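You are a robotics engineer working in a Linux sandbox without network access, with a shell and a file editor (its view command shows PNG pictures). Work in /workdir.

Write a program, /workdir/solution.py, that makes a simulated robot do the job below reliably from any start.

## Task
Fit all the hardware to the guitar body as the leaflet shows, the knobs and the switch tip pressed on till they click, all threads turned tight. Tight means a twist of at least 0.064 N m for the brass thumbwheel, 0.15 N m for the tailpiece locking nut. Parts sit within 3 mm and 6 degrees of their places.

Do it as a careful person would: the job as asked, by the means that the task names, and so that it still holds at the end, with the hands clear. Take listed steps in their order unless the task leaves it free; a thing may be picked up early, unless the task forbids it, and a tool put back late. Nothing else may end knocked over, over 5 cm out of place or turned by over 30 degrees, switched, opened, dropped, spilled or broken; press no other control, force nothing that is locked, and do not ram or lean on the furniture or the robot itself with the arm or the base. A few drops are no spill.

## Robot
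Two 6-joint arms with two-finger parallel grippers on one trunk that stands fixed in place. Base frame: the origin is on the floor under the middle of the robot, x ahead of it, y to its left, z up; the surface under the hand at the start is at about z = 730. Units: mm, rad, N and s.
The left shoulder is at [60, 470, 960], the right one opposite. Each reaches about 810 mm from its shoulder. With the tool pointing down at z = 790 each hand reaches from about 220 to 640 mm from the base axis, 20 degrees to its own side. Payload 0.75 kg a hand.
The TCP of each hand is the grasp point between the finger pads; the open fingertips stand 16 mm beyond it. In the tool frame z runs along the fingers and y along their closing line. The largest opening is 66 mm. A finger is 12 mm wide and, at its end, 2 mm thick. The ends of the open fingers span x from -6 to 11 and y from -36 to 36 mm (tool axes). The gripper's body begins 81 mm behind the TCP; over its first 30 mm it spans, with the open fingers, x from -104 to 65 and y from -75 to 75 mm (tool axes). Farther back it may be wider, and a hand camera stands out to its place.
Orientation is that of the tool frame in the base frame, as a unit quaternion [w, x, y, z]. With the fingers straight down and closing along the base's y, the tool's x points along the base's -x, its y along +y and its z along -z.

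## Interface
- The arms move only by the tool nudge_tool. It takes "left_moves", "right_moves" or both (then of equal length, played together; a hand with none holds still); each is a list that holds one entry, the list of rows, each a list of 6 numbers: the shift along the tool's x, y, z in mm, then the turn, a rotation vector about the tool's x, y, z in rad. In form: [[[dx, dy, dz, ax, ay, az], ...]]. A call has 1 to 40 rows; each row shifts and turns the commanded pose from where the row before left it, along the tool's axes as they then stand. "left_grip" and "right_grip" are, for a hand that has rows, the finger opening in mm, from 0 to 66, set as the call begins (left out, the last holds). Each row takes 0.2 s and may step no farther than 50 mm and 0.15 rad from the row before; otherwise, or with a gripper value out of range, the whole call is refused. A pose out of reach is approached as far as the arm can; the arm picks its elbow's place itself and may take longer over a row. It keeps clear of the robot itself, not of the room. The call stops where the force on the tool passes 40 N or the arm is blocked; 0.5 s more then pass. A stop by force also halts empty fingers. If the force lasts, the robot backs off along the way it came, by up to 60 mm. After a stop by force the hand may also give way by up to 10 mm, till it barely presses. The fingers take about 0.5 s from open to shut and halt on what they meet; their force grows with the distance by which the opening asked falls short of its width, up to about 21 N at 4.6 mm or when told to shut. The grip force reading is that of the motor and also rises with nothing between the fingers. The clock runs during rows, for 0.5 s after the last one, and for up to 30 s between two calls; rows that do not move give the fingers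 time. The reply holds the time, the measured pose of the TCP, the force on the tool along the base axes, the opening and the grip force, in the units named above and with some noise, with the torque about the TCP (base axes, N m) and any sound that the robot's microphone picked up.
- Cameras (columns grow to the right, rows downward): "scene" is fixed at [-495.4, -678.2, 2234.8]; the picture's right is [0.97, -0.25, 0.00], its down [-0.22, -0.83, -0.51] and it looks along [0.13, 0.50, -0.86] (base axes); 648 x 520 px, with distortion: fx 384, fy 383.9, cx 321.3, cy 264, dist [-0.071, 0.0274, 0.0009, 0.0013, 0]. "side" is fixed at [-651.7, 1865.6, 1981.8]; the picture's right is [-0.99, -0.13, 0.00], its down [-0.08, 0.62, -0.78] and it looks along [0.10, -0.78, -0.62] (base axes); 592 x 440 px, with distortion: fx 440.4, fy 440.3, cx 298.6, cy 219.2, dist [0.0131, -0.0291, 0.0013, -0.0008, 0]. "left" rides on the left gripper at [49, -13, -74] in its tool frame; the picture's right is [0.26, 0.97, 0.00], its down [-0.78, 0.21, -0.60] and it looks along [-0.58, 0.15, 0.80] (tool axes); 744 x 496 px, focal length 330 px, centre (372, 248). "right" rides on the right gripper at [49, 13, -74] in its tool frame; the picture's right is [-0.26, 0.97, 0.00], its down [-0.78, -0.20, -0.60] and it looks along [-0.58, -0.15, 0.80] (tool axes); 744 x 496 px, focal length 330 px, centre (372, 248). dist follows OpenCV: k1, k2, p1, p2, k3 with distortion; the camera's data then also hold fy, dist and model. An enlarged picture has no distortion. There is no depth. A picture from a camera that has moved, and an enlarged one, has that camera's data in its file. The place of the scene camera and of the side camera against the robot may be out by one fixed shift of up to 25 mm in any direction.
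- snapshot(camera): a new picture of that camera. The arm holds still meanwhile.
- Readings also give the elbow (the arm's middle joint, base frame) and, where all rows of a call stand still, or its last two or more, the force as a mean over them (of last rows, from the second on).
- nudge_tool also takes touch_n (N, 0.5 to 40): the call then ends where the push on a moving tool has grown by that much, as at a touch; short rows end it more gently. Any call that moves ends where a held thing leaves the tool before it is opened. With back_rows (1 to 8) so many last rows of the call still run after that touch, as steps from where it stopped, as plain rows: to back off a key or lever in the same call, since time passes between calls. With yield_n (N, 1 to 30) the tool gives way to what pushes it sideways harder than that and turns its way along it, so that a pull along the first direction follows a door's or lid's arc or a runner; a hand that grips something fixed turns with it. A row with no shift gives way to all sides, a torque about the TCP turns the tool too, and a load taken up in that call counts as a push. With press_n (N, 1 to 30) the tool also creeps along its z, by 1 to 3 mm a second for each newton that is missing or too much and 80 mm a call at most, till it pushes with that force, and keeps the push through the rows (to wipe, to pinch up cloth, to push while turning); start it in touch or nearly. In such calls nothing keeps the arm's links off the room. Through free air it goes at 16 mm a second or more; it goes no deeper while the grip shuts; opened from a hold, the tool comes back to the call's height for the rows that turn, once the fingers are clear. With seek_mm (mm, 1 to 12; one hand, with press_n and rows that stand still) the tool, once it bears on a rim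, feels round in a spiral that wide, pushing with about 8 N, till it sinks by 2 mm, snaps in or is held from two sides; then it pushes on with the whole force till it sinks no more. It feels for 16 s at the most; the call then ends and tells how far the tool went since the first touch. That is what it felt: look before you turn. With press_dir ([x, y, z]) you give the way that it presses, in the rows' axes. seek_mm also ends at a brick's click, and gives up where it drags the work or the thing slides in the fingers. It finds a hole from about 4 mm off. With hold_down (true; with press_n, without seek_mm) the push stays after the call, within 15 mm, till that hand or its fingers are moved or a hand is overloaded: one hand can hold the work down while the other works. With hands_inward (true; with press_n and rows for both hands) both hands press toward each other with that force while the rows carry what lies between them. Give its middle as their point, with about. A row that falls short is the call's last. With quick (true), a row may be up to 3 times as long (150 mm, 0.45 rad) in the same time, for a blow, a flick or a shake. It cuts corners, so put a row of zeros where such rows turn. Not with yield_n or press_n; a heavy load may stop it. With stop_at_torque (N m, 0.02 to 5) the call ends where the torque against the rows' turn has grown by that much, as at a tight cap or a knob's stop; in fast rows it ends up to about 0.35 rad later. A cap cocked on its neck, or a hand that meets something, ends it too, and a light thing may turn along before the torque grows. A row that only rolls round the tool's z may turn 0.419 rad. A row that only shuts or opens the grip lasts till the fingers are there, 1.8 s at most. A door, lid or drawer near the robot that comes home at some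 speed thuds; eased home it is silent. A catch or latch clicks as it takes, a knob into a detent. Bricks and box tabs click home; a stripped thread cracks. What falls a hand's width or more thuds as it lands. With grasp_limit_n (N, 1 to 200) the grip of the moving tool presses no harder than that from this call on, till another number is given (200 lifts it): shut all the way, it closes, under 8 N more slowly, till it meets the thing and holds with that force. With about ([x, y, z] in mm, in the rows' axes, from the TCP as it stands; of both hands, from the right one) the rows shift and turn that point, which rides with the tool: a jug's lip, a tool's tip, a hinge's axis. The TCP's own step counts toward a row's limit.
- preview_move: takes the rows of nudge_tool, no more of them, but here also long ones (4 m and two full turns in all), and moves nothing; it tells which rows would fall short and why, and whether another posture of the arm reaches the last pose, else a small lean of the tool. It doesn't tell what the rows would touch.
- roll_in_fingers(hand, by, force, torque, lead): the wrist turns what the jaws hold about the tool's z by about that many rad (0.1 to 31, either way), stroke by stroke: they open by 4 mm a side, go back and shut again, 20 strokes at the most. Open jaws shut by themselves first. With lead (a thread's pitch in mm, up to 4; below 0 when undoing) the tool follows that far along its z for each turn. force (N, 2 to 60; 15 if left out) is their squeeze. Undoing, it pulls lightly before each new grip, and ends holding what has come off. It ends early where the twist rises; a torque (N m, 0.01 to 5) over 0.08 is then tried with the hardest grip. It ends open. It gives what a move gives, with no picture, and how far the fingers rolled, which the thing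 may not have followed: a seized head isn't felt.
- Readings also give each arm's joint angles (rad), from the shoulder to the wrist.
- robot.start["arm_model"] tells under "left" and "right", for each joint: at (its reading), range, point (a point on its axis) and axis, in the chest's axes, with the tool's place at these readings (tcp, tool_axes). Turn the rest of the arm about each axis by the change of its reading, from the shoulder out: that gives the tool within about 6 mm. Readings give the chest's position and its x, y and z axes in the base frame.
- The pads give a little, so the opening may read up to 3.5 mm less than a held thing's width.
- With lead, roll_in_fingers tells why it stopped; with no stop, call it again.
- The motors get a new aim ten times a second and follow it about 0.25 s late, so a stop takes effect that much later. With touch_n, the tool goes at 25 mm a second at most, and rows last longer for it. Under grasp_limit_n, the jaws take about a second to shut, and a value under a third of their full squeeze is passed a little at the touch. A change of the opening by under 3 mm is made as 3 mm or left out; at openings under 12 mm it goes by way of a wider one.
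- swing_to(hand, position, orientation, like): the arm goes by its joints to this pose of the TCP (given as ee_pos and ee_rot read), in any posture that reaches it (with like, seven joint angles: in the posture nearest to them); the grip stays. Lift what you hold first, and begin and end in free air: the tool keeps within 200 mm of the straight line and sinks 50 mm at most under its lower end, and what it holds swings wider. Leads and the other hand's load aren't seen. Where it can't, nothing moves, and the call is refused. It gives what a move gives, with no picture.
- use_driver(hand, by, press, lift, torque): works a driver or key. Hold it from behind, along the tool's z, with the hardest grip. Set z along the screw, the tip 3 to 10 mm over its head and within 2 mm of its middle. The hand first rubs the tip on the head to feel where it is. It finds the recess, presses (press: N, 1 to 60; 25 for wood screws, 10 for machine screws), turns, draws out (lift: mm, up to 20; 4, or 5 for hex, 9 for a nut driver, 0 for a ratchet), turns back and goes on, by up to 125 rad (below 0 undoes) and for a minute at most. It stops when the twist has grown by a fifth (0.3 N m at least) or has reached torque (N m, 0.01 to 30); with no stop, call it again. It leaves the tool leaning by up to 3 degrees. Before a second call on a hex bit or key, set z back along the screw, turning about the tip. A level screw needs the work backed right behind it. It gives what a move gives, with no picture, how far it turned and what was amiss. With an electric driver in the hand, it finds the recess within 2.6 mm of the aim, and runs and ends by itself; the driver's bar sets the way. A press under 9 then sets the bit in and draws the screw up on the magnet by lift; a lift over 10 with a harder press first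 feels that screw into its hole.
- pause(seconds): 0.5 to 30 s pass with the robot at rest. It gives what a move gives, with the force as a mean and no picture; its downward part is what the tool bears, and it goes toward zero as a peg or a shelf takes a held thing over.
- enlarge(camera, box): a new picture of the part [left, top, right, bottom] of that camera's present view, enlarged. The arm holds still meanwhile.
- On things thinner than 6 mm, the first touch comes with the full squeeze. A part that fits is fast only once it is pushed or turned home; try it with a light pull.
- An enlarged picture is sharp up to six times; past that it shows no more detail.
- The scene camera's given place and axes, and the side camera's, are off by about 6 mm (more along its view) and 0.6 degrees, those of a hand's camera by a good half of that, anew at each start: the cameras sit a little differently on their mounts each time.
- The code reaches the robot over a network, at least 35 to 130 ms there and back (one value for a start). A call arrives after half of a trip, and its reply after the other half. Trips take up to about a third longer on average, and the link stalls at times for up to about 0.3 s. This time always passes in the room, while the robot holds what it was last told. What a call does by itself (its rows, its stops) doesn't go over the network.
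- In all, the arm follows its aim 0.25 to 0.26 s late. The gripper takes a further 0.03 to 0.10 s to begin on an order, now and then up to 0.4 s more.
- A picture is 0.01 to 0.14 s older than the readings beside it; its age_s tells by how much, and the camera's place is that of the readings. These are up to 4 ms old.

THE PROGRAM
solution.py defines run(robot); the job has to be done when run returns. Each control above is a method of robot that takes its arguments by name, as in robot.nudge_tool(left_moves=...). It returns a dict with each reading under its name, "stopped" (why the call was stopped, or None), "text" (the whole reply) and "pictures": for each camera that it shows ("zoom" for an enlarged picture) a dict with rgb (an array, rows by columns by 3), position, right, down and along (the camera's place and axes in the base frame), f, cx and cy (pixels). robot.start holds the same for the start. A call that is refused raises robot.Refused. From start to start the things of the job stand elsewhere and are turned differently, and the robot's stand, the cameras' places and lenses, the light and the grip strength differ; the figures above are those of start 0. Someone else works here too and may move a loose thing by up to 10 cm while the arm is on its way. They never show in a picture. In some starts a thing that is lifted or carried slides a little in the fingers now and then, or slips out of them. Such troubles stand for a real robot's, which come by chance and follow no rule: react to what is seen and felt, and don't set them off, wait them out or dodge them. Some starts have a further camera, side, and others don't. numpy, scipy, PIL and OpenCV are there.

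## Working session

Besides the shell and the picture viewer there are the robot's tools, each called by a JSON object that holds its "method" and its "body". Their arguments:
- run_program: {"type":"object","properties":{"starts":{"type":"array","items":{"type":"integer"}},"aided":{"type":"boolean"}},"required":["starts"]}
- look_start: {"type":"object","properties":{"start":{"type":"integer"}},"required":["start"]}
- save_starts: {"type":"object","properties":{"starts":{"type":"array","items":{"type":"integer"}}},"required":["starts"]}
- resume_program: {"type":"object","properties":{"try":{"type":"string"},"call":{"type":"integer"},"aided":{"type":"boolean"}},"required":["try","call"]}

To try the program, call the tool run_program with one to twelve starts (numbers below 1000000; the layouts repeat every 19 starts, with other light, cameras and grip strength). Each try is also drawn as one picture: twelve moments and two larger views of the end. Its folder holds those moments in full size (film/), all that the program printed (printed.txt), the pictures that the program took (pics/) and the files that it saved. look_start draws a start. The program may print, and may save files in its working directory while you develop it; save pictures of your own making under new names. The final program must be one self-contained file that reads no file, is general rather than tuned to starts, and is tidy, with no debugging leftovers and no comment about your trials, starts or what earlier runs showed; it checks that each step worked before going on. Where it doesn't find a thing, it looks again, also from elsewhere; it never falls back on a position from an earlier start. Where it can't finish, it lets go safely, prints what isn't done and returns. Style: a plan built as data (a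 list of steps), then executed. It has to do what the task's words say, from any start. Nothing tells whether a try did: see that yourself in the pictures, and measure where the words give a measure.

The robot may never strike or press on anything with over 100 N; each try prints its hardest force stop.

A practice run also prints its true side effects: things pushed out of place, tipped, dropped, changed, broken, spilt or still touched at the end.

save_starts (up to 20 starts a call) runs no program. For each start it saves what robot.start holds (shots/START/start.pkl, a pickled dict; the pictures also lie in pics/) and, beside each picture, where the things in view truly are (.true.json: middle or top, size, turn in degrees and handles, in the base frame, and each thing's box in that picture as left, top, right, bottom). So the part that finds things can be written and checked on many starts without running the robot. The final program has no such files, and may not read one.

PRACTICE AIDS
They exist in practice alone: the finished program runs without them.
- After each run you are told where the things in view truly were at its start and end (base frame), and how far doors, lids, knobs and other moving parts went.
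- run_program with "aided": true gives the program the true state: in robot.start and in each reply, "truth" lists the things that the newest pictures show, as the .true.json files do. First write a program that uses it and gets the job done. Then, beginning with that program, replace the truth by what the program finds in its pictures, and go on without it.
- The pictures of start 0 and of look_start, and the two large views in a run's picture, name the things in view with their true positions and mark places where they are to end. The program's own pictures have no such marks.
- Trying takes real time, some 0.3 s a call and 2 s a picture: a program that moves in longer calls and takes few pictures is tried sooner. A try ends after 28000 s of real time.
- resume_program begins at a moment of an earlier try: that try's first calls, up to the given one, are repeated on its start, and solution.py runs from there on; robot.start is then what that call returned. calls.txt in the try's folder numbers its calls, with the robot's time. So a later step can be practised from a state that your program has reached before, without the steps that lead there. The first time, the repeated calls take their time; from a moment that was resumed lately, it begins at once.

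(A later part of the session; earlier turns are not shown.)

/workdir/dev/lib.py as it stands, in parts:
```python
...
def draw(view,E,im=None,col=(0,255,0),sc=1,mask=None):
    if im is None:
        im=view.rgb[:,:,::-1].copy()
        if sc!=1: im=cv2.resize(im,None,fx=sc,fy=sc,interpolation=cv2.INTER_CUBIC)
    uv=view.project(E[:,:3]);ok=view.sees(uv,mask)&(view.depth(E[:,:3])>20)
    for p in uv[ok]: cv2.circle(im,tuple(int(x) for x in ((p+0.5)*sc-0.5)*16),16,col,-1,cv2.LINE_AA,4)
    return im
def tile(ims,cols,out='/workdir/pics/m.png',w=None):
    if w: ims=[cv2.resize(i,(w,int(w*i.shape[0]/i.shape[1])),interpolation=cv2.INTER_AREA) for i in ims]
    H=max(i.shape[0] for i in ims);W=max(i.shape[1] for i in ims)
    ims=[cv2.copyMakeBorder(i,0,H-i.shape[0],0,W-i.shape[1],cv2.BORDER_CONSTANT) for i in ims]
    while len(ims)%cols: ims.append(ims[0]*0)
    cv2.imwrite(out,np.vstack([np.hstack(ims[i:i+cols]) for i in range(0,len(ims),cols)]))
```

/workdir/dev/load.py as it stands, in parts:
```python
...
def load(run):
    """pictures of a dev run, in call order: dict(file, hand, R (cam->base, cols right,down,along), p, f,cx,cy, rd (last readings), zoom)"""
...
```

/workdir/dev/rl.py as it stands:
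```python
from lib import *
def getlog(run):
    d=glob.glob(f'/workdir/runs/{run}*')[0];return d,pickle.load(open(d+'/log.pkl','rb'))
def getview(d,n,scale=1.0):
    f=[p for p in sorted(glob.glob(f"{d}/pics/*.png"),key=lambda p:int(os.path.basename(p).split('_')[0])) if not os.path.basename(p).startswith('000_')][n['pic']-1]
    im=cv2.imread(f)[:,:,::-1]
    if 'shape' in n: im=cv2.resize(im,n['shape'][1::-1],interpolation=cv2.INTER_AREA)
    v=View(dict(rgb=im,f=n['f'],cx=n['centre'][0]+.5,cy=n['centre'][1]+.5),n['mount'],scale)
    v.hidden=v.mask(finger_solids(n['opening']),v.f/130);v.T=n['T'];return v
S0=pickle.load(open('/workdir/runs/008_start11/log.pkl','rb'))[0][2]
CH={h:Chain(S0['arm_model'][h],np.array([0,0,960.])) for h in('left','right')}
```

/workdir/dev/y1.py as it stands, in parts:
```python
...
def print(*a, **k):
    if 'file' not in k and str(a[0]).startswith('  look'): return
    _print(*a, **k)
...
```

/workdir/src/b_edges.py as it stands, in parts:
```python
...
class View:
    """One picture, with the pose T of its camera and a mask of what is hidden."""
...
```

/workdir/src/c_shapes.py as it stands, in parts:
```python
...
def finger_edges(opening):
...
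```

{"method": "run_program", "body": {"starts": [117,140,159,174]}}

```text
start 117: the program ran to its end; ended at 4381 s after 1618 calls; force stops 1, the hardest at 40 N; side effects: none; picture: runs/025_start117/film.png
truly, at the start (base frame, mm): maple pickup shim middle [419.0, -261.0, 743.0], turned 123.0 degrees; nickel pickup middle [540.0, -258.0, 749.0], turned -90.0 degrees; pickup surround middle [650.0, -258.0, 750.0], turned -90.0 degrees; maple pickup shim middle [428.0, -351.0, 743.0], turned -32.0 degrees; nickel pickup middle [540.0, -334.0, 749.0], turned -90.0 degrees; pickup surround middle [650.0, -334.0, 750.0], turned -90.0 degrees; six-saddle bridge middle [632.0, 290.0, 752.0], turned 0.0 degrees; tailpiece bar middle [678.0, 290.0, 754.0], turned 0.0 degrees; brass thumbwheel middle [582.0, 340.0, 749.0], turned 90.0 degrees; tailpiece locking nut middle [530.0, 328.0, 745.0], turned 90.0 degrees; brass thumbwheel middle [582.0, 288.0, 749.0], turned 90.0 degrees; tailpiece locking nut middle [530.0, 276.0, 745.0], turned 90.0 degrees; white volume knob middle [369.0, 193.0, 742.0], turned -102.0 degrees; white volume knob middle [420.0, 255.0, 746.0], turned -18.0 degrees; black tone knob middle [472.0, 234.0, 746.0], turned 132.0 degrees; black tone knob middle [487.0, 388.0, 737.0], turned 178.0 degrees
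truly, at the end (base frame, mm): maple pickup shim middle [422.0, -259.0, 743.0], turned 122.0 degrees; nickel pickup middle [543.0, -256.0, 749.0], turned -90.0 degrees; pickup surround middle [653.0, -256.0, 750.0], turned -90.0 degrees; maple pickup shim middle [431.0, -349.0, 743.0], turned -32.0 degrees; nickel pickup middle [543.0, -332.0, 749.0], turned -90.0 degrees; pickup surround middle [653.0, -332.0, 750.0], turned -90.0 degrees; six-saddle bridge middle [604.0, 290.0, 746.0], turned 179.0 degrees; tailpiece bar middle [681.0, 292.0, 754.0], turned 0.0 degrees; tailpiece locking nut middle [533.0, 330.0, 745.0], turned 90.0 degrees; brass thumbwheel middle [505.0, 64.0, 786.0], turned -45.0 degrees; tailpiece locking nut middle [533.0, 278.0, 745.0], turned 90.0 degrees; white volume knob middle [369.0, 193.0, 737.0], turned -105.0 degrees; white volume knob middle [423.0, 257.0, 746.0], turned -18.0 degrees; black tone knob middle [475.0, 236.0, 746.0], turned 132.0 degrees; black tone knob middle [487.0, 388.0, 737.0], turned 178.0 degrees; switch tip middle [610.0, 397.0, 735.0], turned 149.0 degrees
truly, parts that move: mailer left inner wall turns from 90 (shut) to 0 (open) degrees: -0 at the start, -0 to -0 on the way, -0 at the end; mailer front wall turns from 90 (shut) to 0 (open) degrees: 0 at the start, 0 to 0 on the way, 0 at the end; mailer left front ear turns from 90 (shut) to 0 (open) degrees: -0 at the start, -0 to -0 on the way, -0 at the end; mailer left outer wall turns from 90 (shut) to 0 (open) degrees: -0 at the start, -0 to -0 on the way, -0 at the end
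thumbwheel at (-37, 48): the left arm was stopped: stopped in row 18 (left hand): the held thing left the tool; the commanded pose is now the measured one
thumbwheel at (-37, 48): the left arm was stopped: stopped in row 19 (left hand): the held thing left the tool; the commanded pose is now the measured one
thumbwheel at (-37, 48): the left arm was stopped: stopped in row 18 (left hand): the held thing left the tool; the commanded pose is now the measured one
thumbwheel at (-37, 48): the left arm was stopped: stopped in row 18 (left hand): the held thing left the tool; the commanded pose is now the measured one
thumbwheel at (37, 48): the left arm was stopped: stopped in row 16 (left hand): the held thing left the tool; the commanded pose is now the measured one
bridge at (0, 48): the left arm was stopped: stopped in row 3 (left hand): the force on the tool passed its limit at 40 N (the readings are from after the stop); the commanded pose is now the measured one
bridge at (0, 48): the bridge isn't at [ 84. 287.  12.]
bridge at (0, 48): no bridge is to be found
bridge at (0, 48): no bridge is to be found
bridge at (0, 48): no bridge is to be found
bridge at (0, 48): no bridge is to be found
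left: ['bridge at (0, 48)', 'shim at (0, 0)']
calls 1618 pics 566 t 4380.8 real 5813 cpu 926

start 140: the program ran to its end; ended at 770 s after 283 calls; force stops 0; side effects: none; picture: runs/025_start140/film.png
truly, at the start (base frame, mm): maple pickup shim middle [451.0, -140.0, 743.0], turned 79.0 degrees; nickel pickup middle [460.0, -302.0, 740.0], turned -82.0 degrees; pickup surround middle [550.0, -158.0, 750.0], turned -90.0 degrees; maple pickup shim middle [339.0, -188.0, 743.0], turned 170.0 degrees; nickel pickup middle [440.0, -234.0, 749.0], turned -90.0 degrees; pickup surround middle [550.0, -234.0, 750.0], turned -90.0 degrees; six-saddle bridge middle [532.0, 390.0, 752.0], turned 0.0 degrees; tailpiece bar middle [578.0, 390.0, 754.0], turned 0.0 degrees; brass thumbwheel middle [482.0, 440.0, 749.0], turned 90.0 degrees; tailpiece locking nut middle [440.0, 486.0, 739.0], turned 2.0 degrees; brass thumbwheel middle [482.0, 388.0, 749.0], turned 90.0 degrees; tailpiece locking nut middle [430.0, 405.0, 745.0], turned 69.0 degrees; white volume knob middle [371.0, 336.0, 746.0], turned -138.0 degrees; white volume knob middle [285.0, 399.0, 746.0], turned 143.0 degrees; black tone knob middle [270.0, 154.0, 742.0], turned -17.0 degrees; black tone knob middle [317.0, 329.0, 746.0], turned 69.0 degrees
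truly, at the end (base frame, mm): maple pickup shim middle [451.0, -140.0, 743.0], turned 79.0 degrees; nickel pickup middle [460.0, -302.0, 740.0], turned -82.0 degrees; pickup surround middle [550.0, -158.0, 750.0], turned -90.0 degrees; maple pickup shim middle [339.0, -188.0, 743.0], turned 170.0 degrees; nickel pickup middle [440.0, -234.0, 749.0], turned -90.0 degrees; pickup surround middle [550.0, -234.0, 750.0], turned -90.0 degrees; six-saddle bridge middle [532.0, 390.0, 752.0], turned 0.0 degrees; tailpiece bar middle [449.0, 202.0, 792.0], turned -90.0 degrees; brass thumbwheel middle [482.0, 440.0, 749.0], turned 90.0 degrees; tailpiece locking nut middle [440.0, 486.0, 739.0], turned 2.0 degrees; brass thumbwheel middle [482.0, 388.0, 749.0], turned 90.0 degrees; tailpiece locking nut middle [407.0, 202.0, 802.0], turned -85.0 degrees; white volume knob middle [371.0, 336.0, 746.0], turned -138.0 degrees; white volume knob middle [285.0, 399.0, 746.0], turned 143.0 degrees; black tone knob middle [270.0, 154.0, 742.0], turned -17.0 degrees; black tone knob middle [317.0, 329.0, 746.0], turned 69.0 degrees
locking nut at (41, 102): the locking nut isn't at [ -9. 386.   0.]
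locking nut at (41, 102): the locking nut isn't at [ -9. 386.   0.]
locking nut at (41, 102): the locking nut isn't at [ -9. 386.  -0.]
locking nut at (41, 102): the locking nut isn't at [ -9. 386.   0.]
locking nut at (41, 102): the locking nut isn't at [ -9. 386.   0.]
locking nut at (41, 102): the locking nut isn't at [ -9. 386.  -0.]
left: ['locking nut at (41, 102)', 'thumbwheel at (-37, 48)']
calls 283 pics 90 t 769.8 real 885 cpu 79

start 159: the program ran to its end; ended at 280 s after 112 calls; force stops 6, the hardest at 47 N; side effects: none; picture: runs/025_start159/film.png
truly, at the start (base frame, mm): maple pickup shim middle [451.0, -140.0, 743.0], turned 79.0 degrees; nickel pickup middle [461.0, -302.0, 740.0], turned -82.0 degrees; pickup surround middle [550.0, -158.0, 750.0], turned -90.0 degrees; maple pickup shim middle [339.0, -188.0, 743.0], turned 170.0 degrees; nickel pickup middle [440.0, -234.0, 749.0], turned -90.0 degrees; pickup surround middle [550.0, -234.0, 750.0], turned -90.0 degrees; six-saddle bridge middle [532.0, 390.0, 752.0], turned 0.0 degrees; tailpiece bar middle [578.0, 390.0, 754.0], turned 0.0 degrees; brass thumbwheel middle [482.0, 440.0, 749.0], turned 90.0 degrees; tailpiece locking nut middle [440.0, 486.0, 739.0], turned 2.0 degrees; brass thumbwheel middle [482.0, 388.0, 749.0], turned 90.0 degrees; tailpiece locking nut middle [430.0, 405.0, 745.0], turned 69.0 degrees; white volume knob middle [371.0, 336.0, 746.0], turned -138.0 degrees; white volume knob middle [285.0, 399.0, 746.0], turned 143.0 degrees; black tone knob middle [270.0, 154.0, 742.0], turned -17.0 degrees; black tone knob middle [317.0, 329.0, 746.0], turned 69.0 degrees
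truly, at the end (base frame, mm): maple pickup shim middle [451.0, -140.0, 743.0], turned 79.0 degrees; nickel pickup middle [461.0, -302.0, 740.0], turned -82.0 degrees; pickup surround middle [550.0, -158.0, 750.0], turned -90.0 degrees; maple pickup shim middle [339.0, -188.0, 743.0], turned 170.0 degrees; nickel pickup middle [440.0, -234.0, 749.0], turned -90.0 degrees; pickup surround middle [550.0, -234.0, 750.0], turned -90.0 degrees; six-saddle bridge middle [532.0, 390.0, 752.0], turned 0.0 degrees; tailpiece bar middle [578.0, 390.0, 754.0], turned 0.0 degrees; brass thumbwheel middle [482.0, 440.0, 749.0], turned 90.0 degrees; tailpiece locking nut middle [440.0, 486.0, 739.0], turned 2.0 degrees; brass thumbwheel middle [482.0, 388.0, 749.0], turned 90.0 degrees; tailpiece locking nut middle [430.0, 405.0, 745.0], turned 69.0 degrees; white volume knob middle [371.0, 336.0, 746.0], turned -138.0 degrees; white volume knob middle [285.0, 399.0, 746.0], turned 143.0 degrees; black tone knob middle [270.0, 154.0, 742.0], turned -17.0 degrees; black tone knob middle [317.0, 329.0, 746.0], turned 69.0 degrees
switch tip at (88, -134): the left arm was stopped: stopped in row 5 (left hand): the force on the tool passed its limit at 43 N (the readings are from after the stop); the commanded pose is now the measured one
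switch tip at (88, -134): the left arm was stopped: stopped in row 5 (left hand): the force on the tool passed its limit at 47 N (the readings are from after the stop); the commanded pose is now the measured one
switch tip at (88, -134): the left arm was stopped: stopped in row 5 (left hand): the force on the tool passed its limit at 47 N (the readings are from after the stop); the commanded pose is now the measured one
switch tip at (88, -134): the left arm was stopped: stopped in row 5 (left hand): the force on the tool passed its limit at 42 N (the readings are from after the stop); the commanded pose is now the measured one
switch tip at (88, -134): the left arm was stopped: stopped in row 7 (left hand): the force on the tool passed its limit at 41 N (the readings are from after the stop); the commanded pose is now the measured one
switch tip at (88, -134): the left arm was stopped: stopped in row 6 (left hand): the force on the tool passed its limit at 40 N (the readings are from after the stop); the commanded pose is now the measured one
left: ['switch tip at (88, -134)', 'white knob at (-92, 32)']
calls 112 pics 36 t 279.9 real 322 cpu 82

start 174: the program ran to its end; ended at 460 s after 266 calls; force stops 0; side effects: none; picture: runs/025_start174/film.png
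truly, at the start (base frame, mm): maple pickup shim middle [419.0, -261.0, 743.0], turned 122.0 degrees; nickel pickup middle [540.0, -258.0, 749.0], turned -90.0 degrees; pickup surround middle [650.0, -258.0, 750.0], turned -90.0 degrees; maple pickup shim middle [428.0, -351.0, 743.0], turned -32.0 degrees; nickel pickup middle [540.0, -334.0, 749.0], turned -90.0 degrees; pickup surround middle [650.0, -334.0, 750.0], turned -90.0 degrees; six-saddle bridge middle [632.0, 290.0, 752.0], turned 0.0 degrees; tailpiece bar middle [678.0, 290.0, 754.0], turned 0.0 degrees; brass thumbwheel middle [582.0, 340.0, 749.0], turned 90.0 degrees; tailpiece locking nut middle [530.0, 328.0, 745.0], turned 90.0 degrees; brass thumbwheel middle [582.0, 288.0, 749.0], turned 90.0 degrees; tailpiece locking nut middle [530.0, 276.0, 745.0], turned 90.0 degrees; white volume knob middle [369.0, 193.0, 742.0], turned -102.0 degrees; white volume knob middle [420.0, 255.0, 746.0], turned -18.0 degrees; black tone knob middle [472.0, 234.0, 746.0], turned 132.0 degrees; black tone knob middle [487.0, 388.0, 737.0], turned 178.0 degrees
truly, at the end (base frame, mm): maple pickup shim middle [550.0, 1.0, 769.0], turned -89.0 degrees; nickel pickup middle [550.0, 1.0, 783.0], turned -90.0 degrees; pickup surround middle [550.0, 1.0, 785.0], turned -90.0 degrees; maple pickup shim middle [550.0, -89.0, 769.0], turned 90.0 degrees; nickel pickup middle [550.0, -89.0, 783.0], turned -90.0 degrees; pickup surround middle [551.0, -88.0, 785.0], turned -90.0 degrees; six-saddle bridge middle [632.0, 290.0, 752.0], turned 0.0 degrees; tailpiece bar middle [678.0, 290.0, 754.0], turned 0.0 degrees; brass thumbwheel middle [582.0, 340.0, 749.0], turned 90.0 degrees; tailpiece locking nut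 middle [530.0, 328.0, 745.0], turned 90.0 degrees; brass thumbwheel middle [582.0, 288.0, 749.0], turned 90.0 degrees; tailpiece locking nut middle [530.0, 276.0, 745.0], turned 90.0 degrees; white volume knob middle [369.0, 193.0, 742.0], turned -102.0 degrees; white volume knob middle [420.0, 255.0, 746.0], turned -18.0 degrees; black tone knob middle [472.0, 234.0, 746.0], turned 132.0 degrees; black tone knob middle [487.0, 388.0, 737.0], turned 178.0 degrees
truly, parts that move: mailer left front ear turns from 90 (shut) to 0 (open) degrees: -0 at the start, -0 to -0 on the way, -0 at the end; mailer front wall turns from 90 (shut) to 0 (open) degrees: 0 at the start, 0 to 0 on the way, 0 at the end
subset done
calls 266 pics 73 t 459.2 real 489 cpu 44
```

```bash
cd /workdir; cut -c1-210 runs/025_start140/detail.txt | head -90
```

```text
[2 4s] STEP tailpiece at (0, 102)
[4 6s]   look l p 1 sup 0.95 n 928 [-1.3, -108.9, 1.7] sd [0.36, 0.23, 0.17] 
[6 10s]   look l p 2 sup 0.90 n 967 [-4.1, 1.9, -0.1] sd [0.27, 0.16, 0.18] 
[8 14s]   look l p 3 sup 0.97 n 769 [-0.4, -0.4, -0.3] sd [0.18, 0.15, 0.1] 
[10 17s]   look l p 4 sup 0.87 n 648 [-0.6, 0.4, 0.4] sd [0.11, 0.09, 0.09] 
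[12 23s]   look l p 5 sup 0.97 n 565 [0.0, -0.9, -0.2] sd [0.14, 0.12, 0.07] 
[14 26s]   look l p 6 sup 0.95 n 178 [-0.2, 0.5, -0.1] sd [0.4, 0.32, 0.18] 
[16 29s]   look l p 7 sup 1.00 n 133 [-0.3, -0.1, 0.0] sd [0.41, 0.49, 0.24] 
[18 36s]   look l p 8 sup 0.87 n 41 [-0.4, 1.0, -0.0] sd [0.77, 0.57, 0.82] 
[20 41s]   look l p 9 sup 0.92 n 218 [-0.2, -1.1, -0.5] sd [0.29, 0.37, 0.41] 
[22 48s]   look l p 10 sup 1.00 n 286 [0.8, 0.0, -0.4] sd [0.24, 0.32, 0.3] 
[24 51s]   look l p 11 sup 0.98 n 43 [-0.6, 0.3, 0.2] sd [0.7, 0.61, 0.68] 
[27 80s]   look l p 12 sup 0.92 n 130 [0.4, -0.5, -0.5] sd [0.27, 0.62, 0.27] 
[31 91s]   look l p 14 sup 0.91 n 161 [-0.7, 0.7, 0.6] sd [0.59, 0.18, 0.47] 
[32 91s]   identify [-122.5, 328.5, 6.1] ->  switch tip [-122.5, 328.5, 5.9] [0.76, 0.65, -0.0] 0.69 [0.01, 0.24]
[32 91s]  SEARCH [('piece', [129.0, 290.0, 13.0], 0.92), ('knob', [-132.0, 229.0, 8.0], 0.91), ('knob', [-178.0, 56.0, 5.0], 0.91), ('wheel', [33.0, 288.0, 10.0], 0.78), ('wheel', [33.0, 340.0, 10.0], 0.78), ('
[35 101s]   look r p 16 sup 0.95 n 673 [4.5, -97.9, -0.3] sd [0.49, 0.45, 0.29] 
[37 104s]   look r p 17 sup 0.86 n 817 [1.4, -1.4, -0.3] sd [0.21, 0.15, 0.19] 
[39 108s]   look r p 18 sup 0.95 n 758 [0.1, -0.1, -0.3] sd [0.13, 0.16, 0.16] 
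[41 111s]   look r p 19 sup 0.87 n 609 [-0.0, -0.5, -0.5] sd [0.11, 0.09, 0.1] 
[43 116s]   look r p 20 sup 0.98 n 501 [-0.5, -0.3, 0.1] sd [0.14, 0.13, 0.12] 
[45 125s]   look r p 21 sup 0.96 n 220 [0.9, 0.7, 1.1] sd [0.21, 0.23, 0.12] 
[47 129s]   look r p 22 sup 1.00 n 31 [0.0, 0.2, -0.7] sd [0.97, 0.53, 0.78] 
[49 132s]   look r p 23 sup 1.00 n 196 [0.3, -0.7, -0.4] sd [0.28, 0.48, 0.22] 
[51 135s]   look r p 24 sup 1.00 n 64 [0.8, 0.5, 0.6] sd [0.65, 0.51, 0.51] 
[51 135s]  SEARCH [('round', [101.0, -258.0, 11.0], 0.93), ('shim', [-110.0, -288.0, 4.0], 0.91), ('round', [101.0, -334.0, 11.0], 0.91), ('ickup', [-9.0, -334.0, 10.0], 0.86), ('shim', [2.0, -240.0, 4.0], 0.79
[52 152s]  PICK tailpiece [129.0, 290.0, 13.3] left tilt -5 cost 2.1
[55 159s]   look l p 25 sup 1.00 n 49 [0.3, -0.2, -0.1] sd [0.27, 0.68, 0.68] 
[56 159s]   seen tailpiece [129.0, 290.4, 13.0] [0.01, -0.0, 1.0] merit 1.00 p 26
[60 165s]   reach [0.4, -0.6, 0.4] n 2
[63 168s]   hold [-0.1, 0.1, 0.3] [-0.2, 0.1, -0.3] sup 0.99 w 18.3 p 27
[63 168s]  INSERT tilt -5
[67 176s]   look l p 28 sup 1.00 n 159 [-0.4, -0.4, -0.1] sd [0.21, 0.15, 0.06] 
[68 176s]   hold [-0.1, -0.0, 0.1] [0.1, -0.2, 0.0] sup 0.99 w 18.3 p 29
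[69 177s]    bring [0.0, 102.0, 67.0] miss [0.0, 0.2, -1.6] z 65.4 F [1.0, -1.0, 1.0] 
[70 179s]    bring [0.0, 102.0, 60.8] miss [-0.7, 0.5, 0.2] z 61.0 F [2.0, -1.0, 2.0] 
[71 180s]    bring [0.0, 102.0, 60.0] miss [0.1, -0.3, 0.9] z 60.9 F [-1.0, 0.0, 1.0] 
[72 180s]   hold [-0.0, 0.0, -0.0] [-0.0, 0.1, -0.1] sup 0.99 w 18.3 p 30
[73 182s]    bring [0.0, 102.0, 56.9] miss [-0.2, 0.0, -0.2] z 56.8 F [-3.0, 2.0, 2.0] 
[74 183s]    bring [0.0, 102.0, 52.9] miss [-0.7, 0.4, -1.5] z 51.5 F [-9.0, 4.0, 1.0] 
[75 184s]    bring [0.0, 102.0, 48.9] miss [-0.4, 0.2, -0.1] z 48.8 F [-4.0, 2.0, 2.0] 
[76 186s]    bring [0.0, 102.0, 44.9] miss [-0.8, 0.4, 0.1] z 45.0 F [-1.0, 1.0, 4.0] 
[77 187s]    bring [0.0, 102.0, 42.5] miss [0.2, -0.2, 2.4] z 44.9 F [-2.0, 1.0, 4.0] 
[78 189s]    press 3 [0.3, 101.8, 44.8] F [2.0, -1.0, 8.0] 
[83 194s]   look l p 31 sup 0.99 n 220 [0.1, 0.0, 0.0] sd [0.17, 0.13, 0.06] 
[84 194s]   measure [0.3, -0.0, -0.2] [1.1, -0.0, 0.1] sup 0.91 True p 32
[84 194s] STEP locking nut at (-41, 102)
[84 194s]  PICK locking nut [-18.6, 305.2, 6.2] left tilt -5 cost 2.1
[88 204s]   look l p 33 sup 1.00 n 54 [0.2, 0.4, 0.0] sd [0.84, 0.43, 0.55] 
[89 204s]   seen locking nut [-19.3, 305.1, 6.2] [0.0, -0.0, 1.0] merit 0.82 p 34
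[92 209s]   reach [-1.0, -0.3, 0.1] n 1
[95 212s]   hold [0.4, 0.0, -0.0] [0.3, 0.3, 0.0] sup 0.74 w 16.8 p 35
[95 212s]  INSERT tilt -5
[99 222s]   look l p 36 sup 0.98 n 177 [0.1, -0.3, -0.1] sd [0.11, 0.11, 0.06] 
[100 222s]   hold [-0.1, 0.1, 0.5] [-0.3, 0.7, -0.0] sup 0.79 w 16.8 p 37
[101 224s]    bring [-41.0, 102.0, 67.0] miss [-0.2, 0.7, -0.2] z 66.8 F [5.0, -2.0, 0.0] 
[102 226s]    bring [-41.0, 102.0, 60.8] miss [0.4, 0.1, 1.5] z 62.3 F [-1.0, 0.0, 8.0] 
[103 227s]    bring [-41.0, 102.0, 60.0] miss [0.5, -0.0, 2.4] z 62.4 F [-7.0, 5.0, 6.0] 
[104 227s]   hold [-0.2, 0.1, 0.3] [-0.4, 0.1, -0.0] sup 0.81 w 16.8 p 38
[105 228s]    bring [-41.0, 102.0, 58.5] miss [0.8, 0.4, 3.5] z 62.0 F [-1.0, -0.0, 10.0] 
[106 230s]    press 3 [-40.3, 102.3, 62.0] F [-3.0, 1.0, 7.0] 
[109 234s]  STROKE left tilt -5 deg 345
[112 242s]   look l p 39 sup 0.95 n 211 [0.1, -0.4, 0.2] sd [0.16, 0.18, 0.1] 
[113 245s]   reach [-0.4, 0.3, 0.4] n 1
[116 265s]    stroke  k 68 turns 0.94 z 61.1 pad [0.3, -0.8, 66.1] M [-0.02, 0.0, 0.11] F [4.0, -4.0, -4.0] w 16.8 []
[123 286s]   reach [-0.3, -0.2, 0.2] n 4
[126 309s]    stroke  k 68 turns 1.89 z 60.1 pad [0.8, -0.6, 65.6] M [0.07, 0.08, 0.06] F [8.0, -8.0, 0.0] w 16.8 []
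[130 325s]   look l p 40 sup 0.92 n 162 [0.1, 0.0, 0.1] sd [0.13, 0.13, 0.1] 
[133 329s]   reach [-0.5, 0.7, -0.8] n 3
[136 351s]    stroke  k 68 turns 2.83 z 59.2 pad [0.2, -0.2, 64.1] M [0.07, 0.06, 0.08] F [7.0, -8.0, -6.0] w 16.8 []
[141 370s]   reach [-0.6, -0.9, 0.3] n 2
[144 390s]    stroke  k 68 turns 3.78 z 58.3 pad [0.7, -0.3, 63.4] M [-0.09, -0.15, 0.09] F [6.0, -4.0, -7.0] w 16.8 []
[148 406s]   look l p 41 sup 0.93 n 157 [0.1, 0.1, 0.0] sd [0.12, 0.12, 0.1] 
[149 408s]   reach [-1.3, -0.3, 0.0] n 1
[152 430s]    stroke  k 68 turns 4.72 z 57.3 pad [-0.3, -0.0, 62.9] M [-0.04, -0.14, 0.13] F [4.0, -4.0, -6.0] w 16.8 []
[157 449s]   reach [-1.2, 0.8, 0.1] n 2
[160 468s]    stroke  k 68 turns 5.67 z 57.0 pad [-0.8, 0.4, 62.6] M [0.14, 0.13, 0.1] F [9.0, -7.0, -6.0] w 16.8 []
[164 484s]   look l p 42 sup 0.94 n 159 [0.3, -0.2, -0.0] sd [0.12, 0.11, 0.1] 
[167 488s]   reach [-0.5, -0.6, 0.9] n 3
[170 508s]    stroke  k 68 turns 6.61 z 57.0 pad [-1.2, 0.2, 64.1] M [0.0, 0.03, 0.18] F [4.0, -4.0, -6.0] w 16.8 []
[176 529s]   reach [-0.3, -0.8, 0.8] n 3
[179 533s]    stroke STOP k 5 turns 6.68 z 57.0 pad [-0.3, 0.7, 62.7] M [0.17, 0.13, 0.05] F [-1.0, 1.0, 1.0] w 16.8 []
[183 538s]   look l p 43 sup 0.94 n 275 [0.2, 0.3, -0.1] sd [0.17, 0.11, 0.13] 
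[184 538s]   measure [-0.2, 0.1, -0.1] [0.4, 0.1, 0.0] sup 0.78 True p 44
[184 538s] STEP locking nut at (41, 102)
[186 540s]   look l p 45 sup 1.00 n 88 [-0.2, 0.1, 0.0] sd [0.64, 0.45, 0.22] 
[190 551s]   look l p 47 sup 0.64 n 703 [0.0, 0.2, 0.0] sd [0.5, 0.31, 0.35] 
[191 551s]   identify [-9.0, 386.3, -0.5] ->  locking nut [-8.6, 386.1, 0.1] [-0.03, 1.0, -0.0] 0.71 [0.53, 0.01]
[191 551s]  PICK locking nut [-8.6, 386.1, 0.1] left tilt 45 cost 3.6
[194 556s]   look l p 49 sup 0.48 n 396 [-0.3, -0.0, -0.1] sd [0.72, 0.37, 0.21] NOT LOCATED
```

```bash
cd /workdir; cut -c1-200 runs/025_start159/detail.txt | sed -n 20,42p
```

```text
[39 106s]   look r p 18 sup 0.99 n 80 [0.7, 0.4, -0.0] sd [0.87, 0.43, 0.36] 
[41 110s]   look r p 19 sup 0.99 n 142 [0.3, -0.1, -1.3] sd [0.45, 0.53, 0.31] 
[43 119s]   look r p 20 sup 0.98 n 214 [-0.2, 0.1, 2.0] sd [0.26, 0.4, 0.22] 
[43 119s]  SEARCH [('round', [101.0, -258.0, 11.0], 0.98), ('round', [101.0, -334.0, 11.0], 0.95), ('ickup', [-9.0, -334.0, 10.0], 0.95), ('ickup', [11.0, -402.0, 1.0], 0.91), ('shim', [2.0, -240.0, 5
[46 138s]   look l p 21 sup 0.97 n 134 [-3.5, -1.8, -0.6] sd [0.26, 0.61, 0.26] 
[50 148s]   look l p 23 sup 0.65 n 172 [4.8, 4.3, 0.3] sd [0.78, 0.17, 0.54] 
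[51 148s]   identify [-122.4, 328.2, 5.6] ->  switch tip [-122.3, 328.4, 6.4] [0.76, 0.65, -0.01] 0.68 [0.01, 0.27]
[51 148s]  PICK switch tip [-122.3, 328.4, 6.4] left tilt -5 cost 6.4
[54 166s]   look l p 25 sup 0.93 n 52 [-2.2, -2.5, -0.2] sd [0.3, 0.53, 0.69] 
[55 166s]   seen switch tip [-123.3, 328.7, 4.6] [-0.76, -0.65, -0.0] merit 0.71 p 26
[59 172s] RECOVER the left arm was stopped: stopped in row 5 (left hand): the force on the tool passed its limit at 43 N (the readings are from after the stop); the commanded pose is now the measured 
[61 175s] STEP switch tip at (88, -134)
[61 175s]  PICK switch tip [-123.3, 328.7, 4.6] left tilt -5 cost 6.4
[64 186s]   look l p 27 sup 0.95 n 52 [-0.1, 0.2, 0.1] sd [0.29, 0.51, 0.69] 
[65 186s]   seen switch tip [-122.1, 327.7, 3.6] [-0.76, -0.65, -0.0] merit 0.76 p 28
[69 192s] RECOVER the left arm was stopped: stopped in row 5 (left hand): the force on the tool passed its limit at 47 N (the readings are from after the stop); the commanded pose is now the measured 
[71 195s] STEP switch tip at (88, -134)
[71 195s]  PICK switch tip [-122.1, 327.7, 3.6] left tilt -5 cost 6.7
[74 206s]   look l p 29 sup 0.93 n 52 [-0.0, -0.1, -0.0] sd [0.3, 0.51, 0.69] 
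[75 206s]   seen switch tip [-122.0, 327.8, 3.2] [-0.76, -0.65, -0.01] merit 0.79 p 30
[79 212s] RECOVER the left arm was stopped: stopped in row 5 (left hand): the force on the tool passed its limit at 47 N (the readings are from after the stop); the commanded pose is now the measured 
[81 215s] STEP switch tip at (88, -134)
[81 215s]  PICK switch tip [-122.0, 327.8, 3.2] left tilt -5 cost 6.7
```

```bash
cd /workdir/dev; export PYTHONPATH=$PYTHONPATH:.; grep SEARCH ../runs/025_start159/detail.txt | head -1; python3 - <<'E'
from rl import *
d,L=getlog('025_start159')
for n in L:
    if n[0]=='call' and 56<=n[1]<=61: print(n[1],n[2],len(n[3].get('left_moves',[[]])[0]),n[3].get('left_grip'),n[4]['left_ee_pos'],n[4]['left_contact_force'],n[4]['left_gripper_width'],(n[4]['stopped'] or '')[:30])
    if n[0]=='follow' and 56<=n[1]['call']<=59: print('   ',n[1]['miss'][:3])
print(sorted(os.listdir(d))[:30])
tile([cv2.imread(d+'/026seen.jpg'),cv2.imread(d+'/look023.jpg'),cv2.imread(glob.glob(d+'/pics/054*png')[0]),cv2.imread('/workdir/runs/025_start140/050seen.jpg')],2,w=700)
E
```

```text
[24 48s]  SEARCH [('knob', [-178.0, 55.0, 5.0], 0.95), ('piece', [129.0, 290.0, 13.0], 0.92), ('knob', [-78.0, 236.0, 7.0], 0.87), ('knob', [-163.0, 299.0, 6.0], 0.76), ('wheel', [34.0, 340.0, 9.0], 0.75), ('knob', [-132.0, 229.0, 7.0], 0.75), ('ridge', [83.0, 290.0, 12.0], 0.73), ('wheel', [33.0, 288.0, 10.0], 0.71), ('g nut', [-19.0, 305.0, 6.0], 0.7), ('h tip', [-122.0, 328.0, 6.0], 0.64), ('g nut', [-9.0, 386.0, 0.0], 0.59)] missing ['shim', 'pickup', 'surround']
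56 nudge_tool 3 27.0 [332.9, 430.6, 768.7] [-3.0, -0.3, 3.2] 27.0 
    [1.1  1.59 0.45]
57 nudge_tool 6 None [333.1, 431.3, 756.5] [-8.6, 2.1, 33.6] 26.1 
    [ 1.01  0.81 -6.39]
58 nudge_tool 7 None [332.6, 431.4, 756.6] [-1.6, 1.2, 5.1] 26.8 stopped in row 5 (left hand): 
59 swing_to 0 None [332.6, 431.4, 756.7] [0.1, 0.1, 0.2] 27.0 
60 nudge_tool 1 37.0 [332.6, 431.5, 756.8] [3.3, 0.5, -0.4] 37.1 
61 nudge_tool 7 None [332.8, 431.0, 834.3] [-0.6, 0.7, -5.5] 37.1 
['022id.jpg', '024id.jpg', '026seen.jpg', '028seen.jpg', '030seen.jpg', '032seen.jpg', '034seen.jpg', '036seen.jpg', 'calls.txt', 'detail.txt', 'film', 'film.png', 'log.pkl', 'look023.jpg', 'pics', 'printed.txt', 'solution.py', 'state101.pkl', 'state2.pkl', 'state61.pkl', 'state71.pkl', 'state81.pkl', 'state91.pkl']
```

View /workdir/pics/m.png

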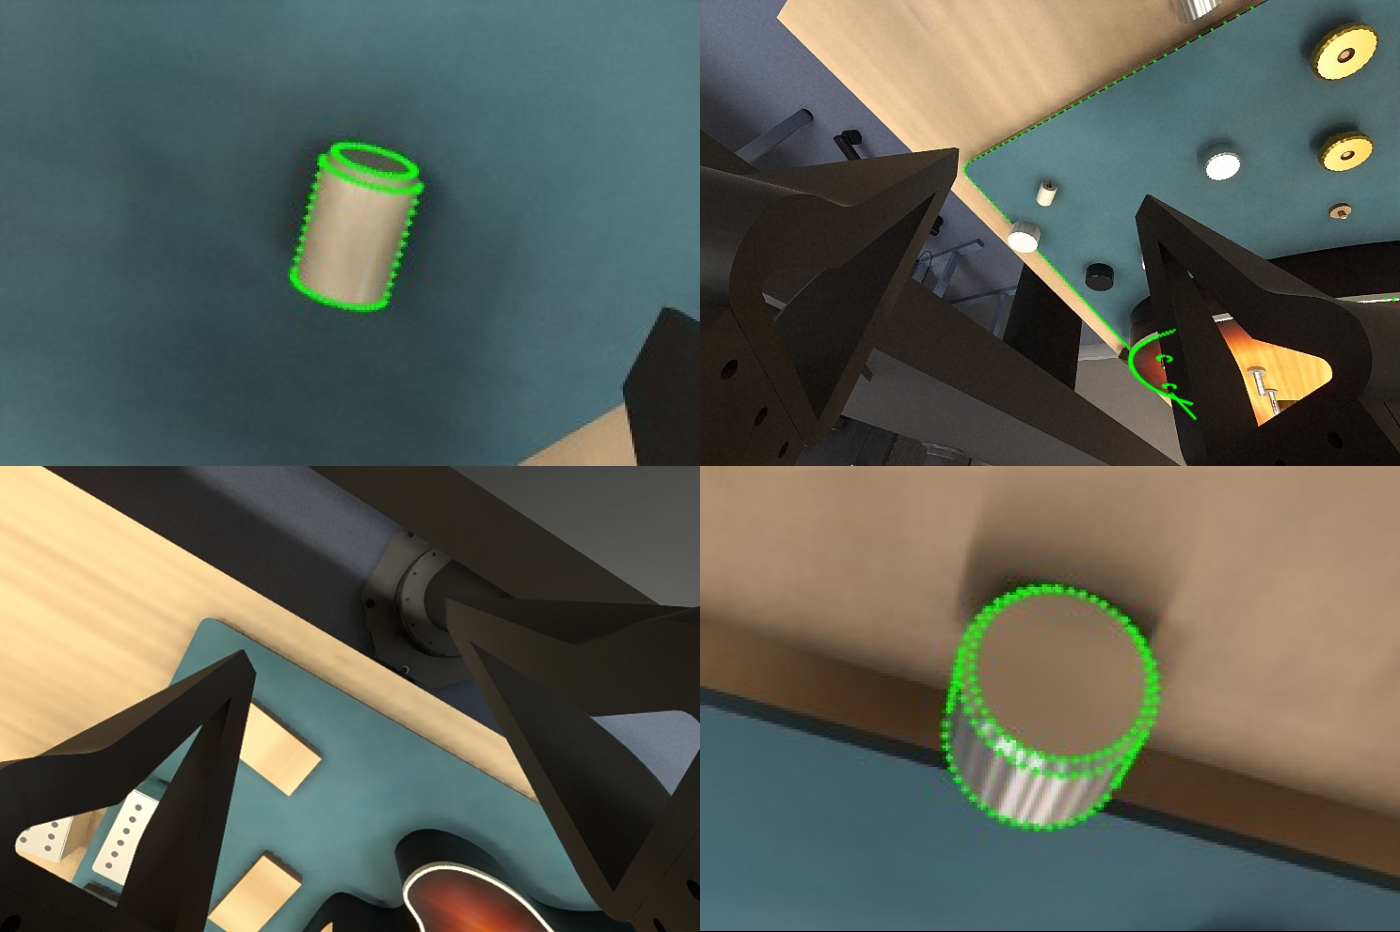

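```bash
cd /workdir/dev; export PYTHONPATH=$PYTHONPATH:.; cat > cm.py <<'E'
from rl import *
def starts():
    for d in sorted(glob.glob('/workdir/runs/02[1-9]_*')+glob.glob('/workdir/runs/0[3-9]*')):
        for side in('left','right'):
            f=d+f'/pics/000_{side}'
            if os.path.exists(f+'.json'): yield os.path.basename(d),side,dict(json.load(open(f+'.json')),rgb=cv2.imread(f+'.png')[:,:,::-1])
M0=pickle.load(open('M0.pkl','rb'))
if __name__=='__main__':
  ims=[]
  for run in('025_start159','025_start140'):
    d,L=getlog(run)
    for side in('left','right'):
        m=[n[1]['mount'] for n in L if n[0]=='view' and n[1]['side']==side][0];print(run,side,m[:3,3],m[:3,2])
        v=View(dict(json.load(open(d+f'/pics/000_{side}.json')),rgb=cv2.imread(d+f'/pics/000_{side}.png')[:,:,::-1]),m);ims.append(draw(v,finger_edges(65.9)))
    print([n[1]['error'] for n in L if n[0]=='look' and n[1]['side']=='left'][14])
  tile(ims,2)
E
python3 cm.py
```

```text
025_start159 left [ 47.76 -16.59 -69.71] [-0.58  0.15  0.8 ]
025_start159 right [ 46.17  13.73 -76.8 ] [-0.58 -0.16  0.8 ]
[  -0.01    0.     -0.      0.04   -0.06    0.04 -460.96 -100.85 -732.17    3.22    2.42   -4.78   -0.     -0.      0.     -0.16   -0.55   -0.24   -0.      0.     -0.  ]
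025_start140 left [ 48.71 -12.75 -74.46] [-0.57  0.15  0.8 ]
025_start140 right [ 50.88  15.17 -74.79] [-0.58 -0.15  0.8 ]
[  -0.01    0.     -0.      0.04   -0.06    0.05 -460.44 -101.56 -738.63   -0.08    0.03   -0.28    0.     -0.      0.     -0.25   -0.27   -0.02   -0.      0.      0.  ]
```

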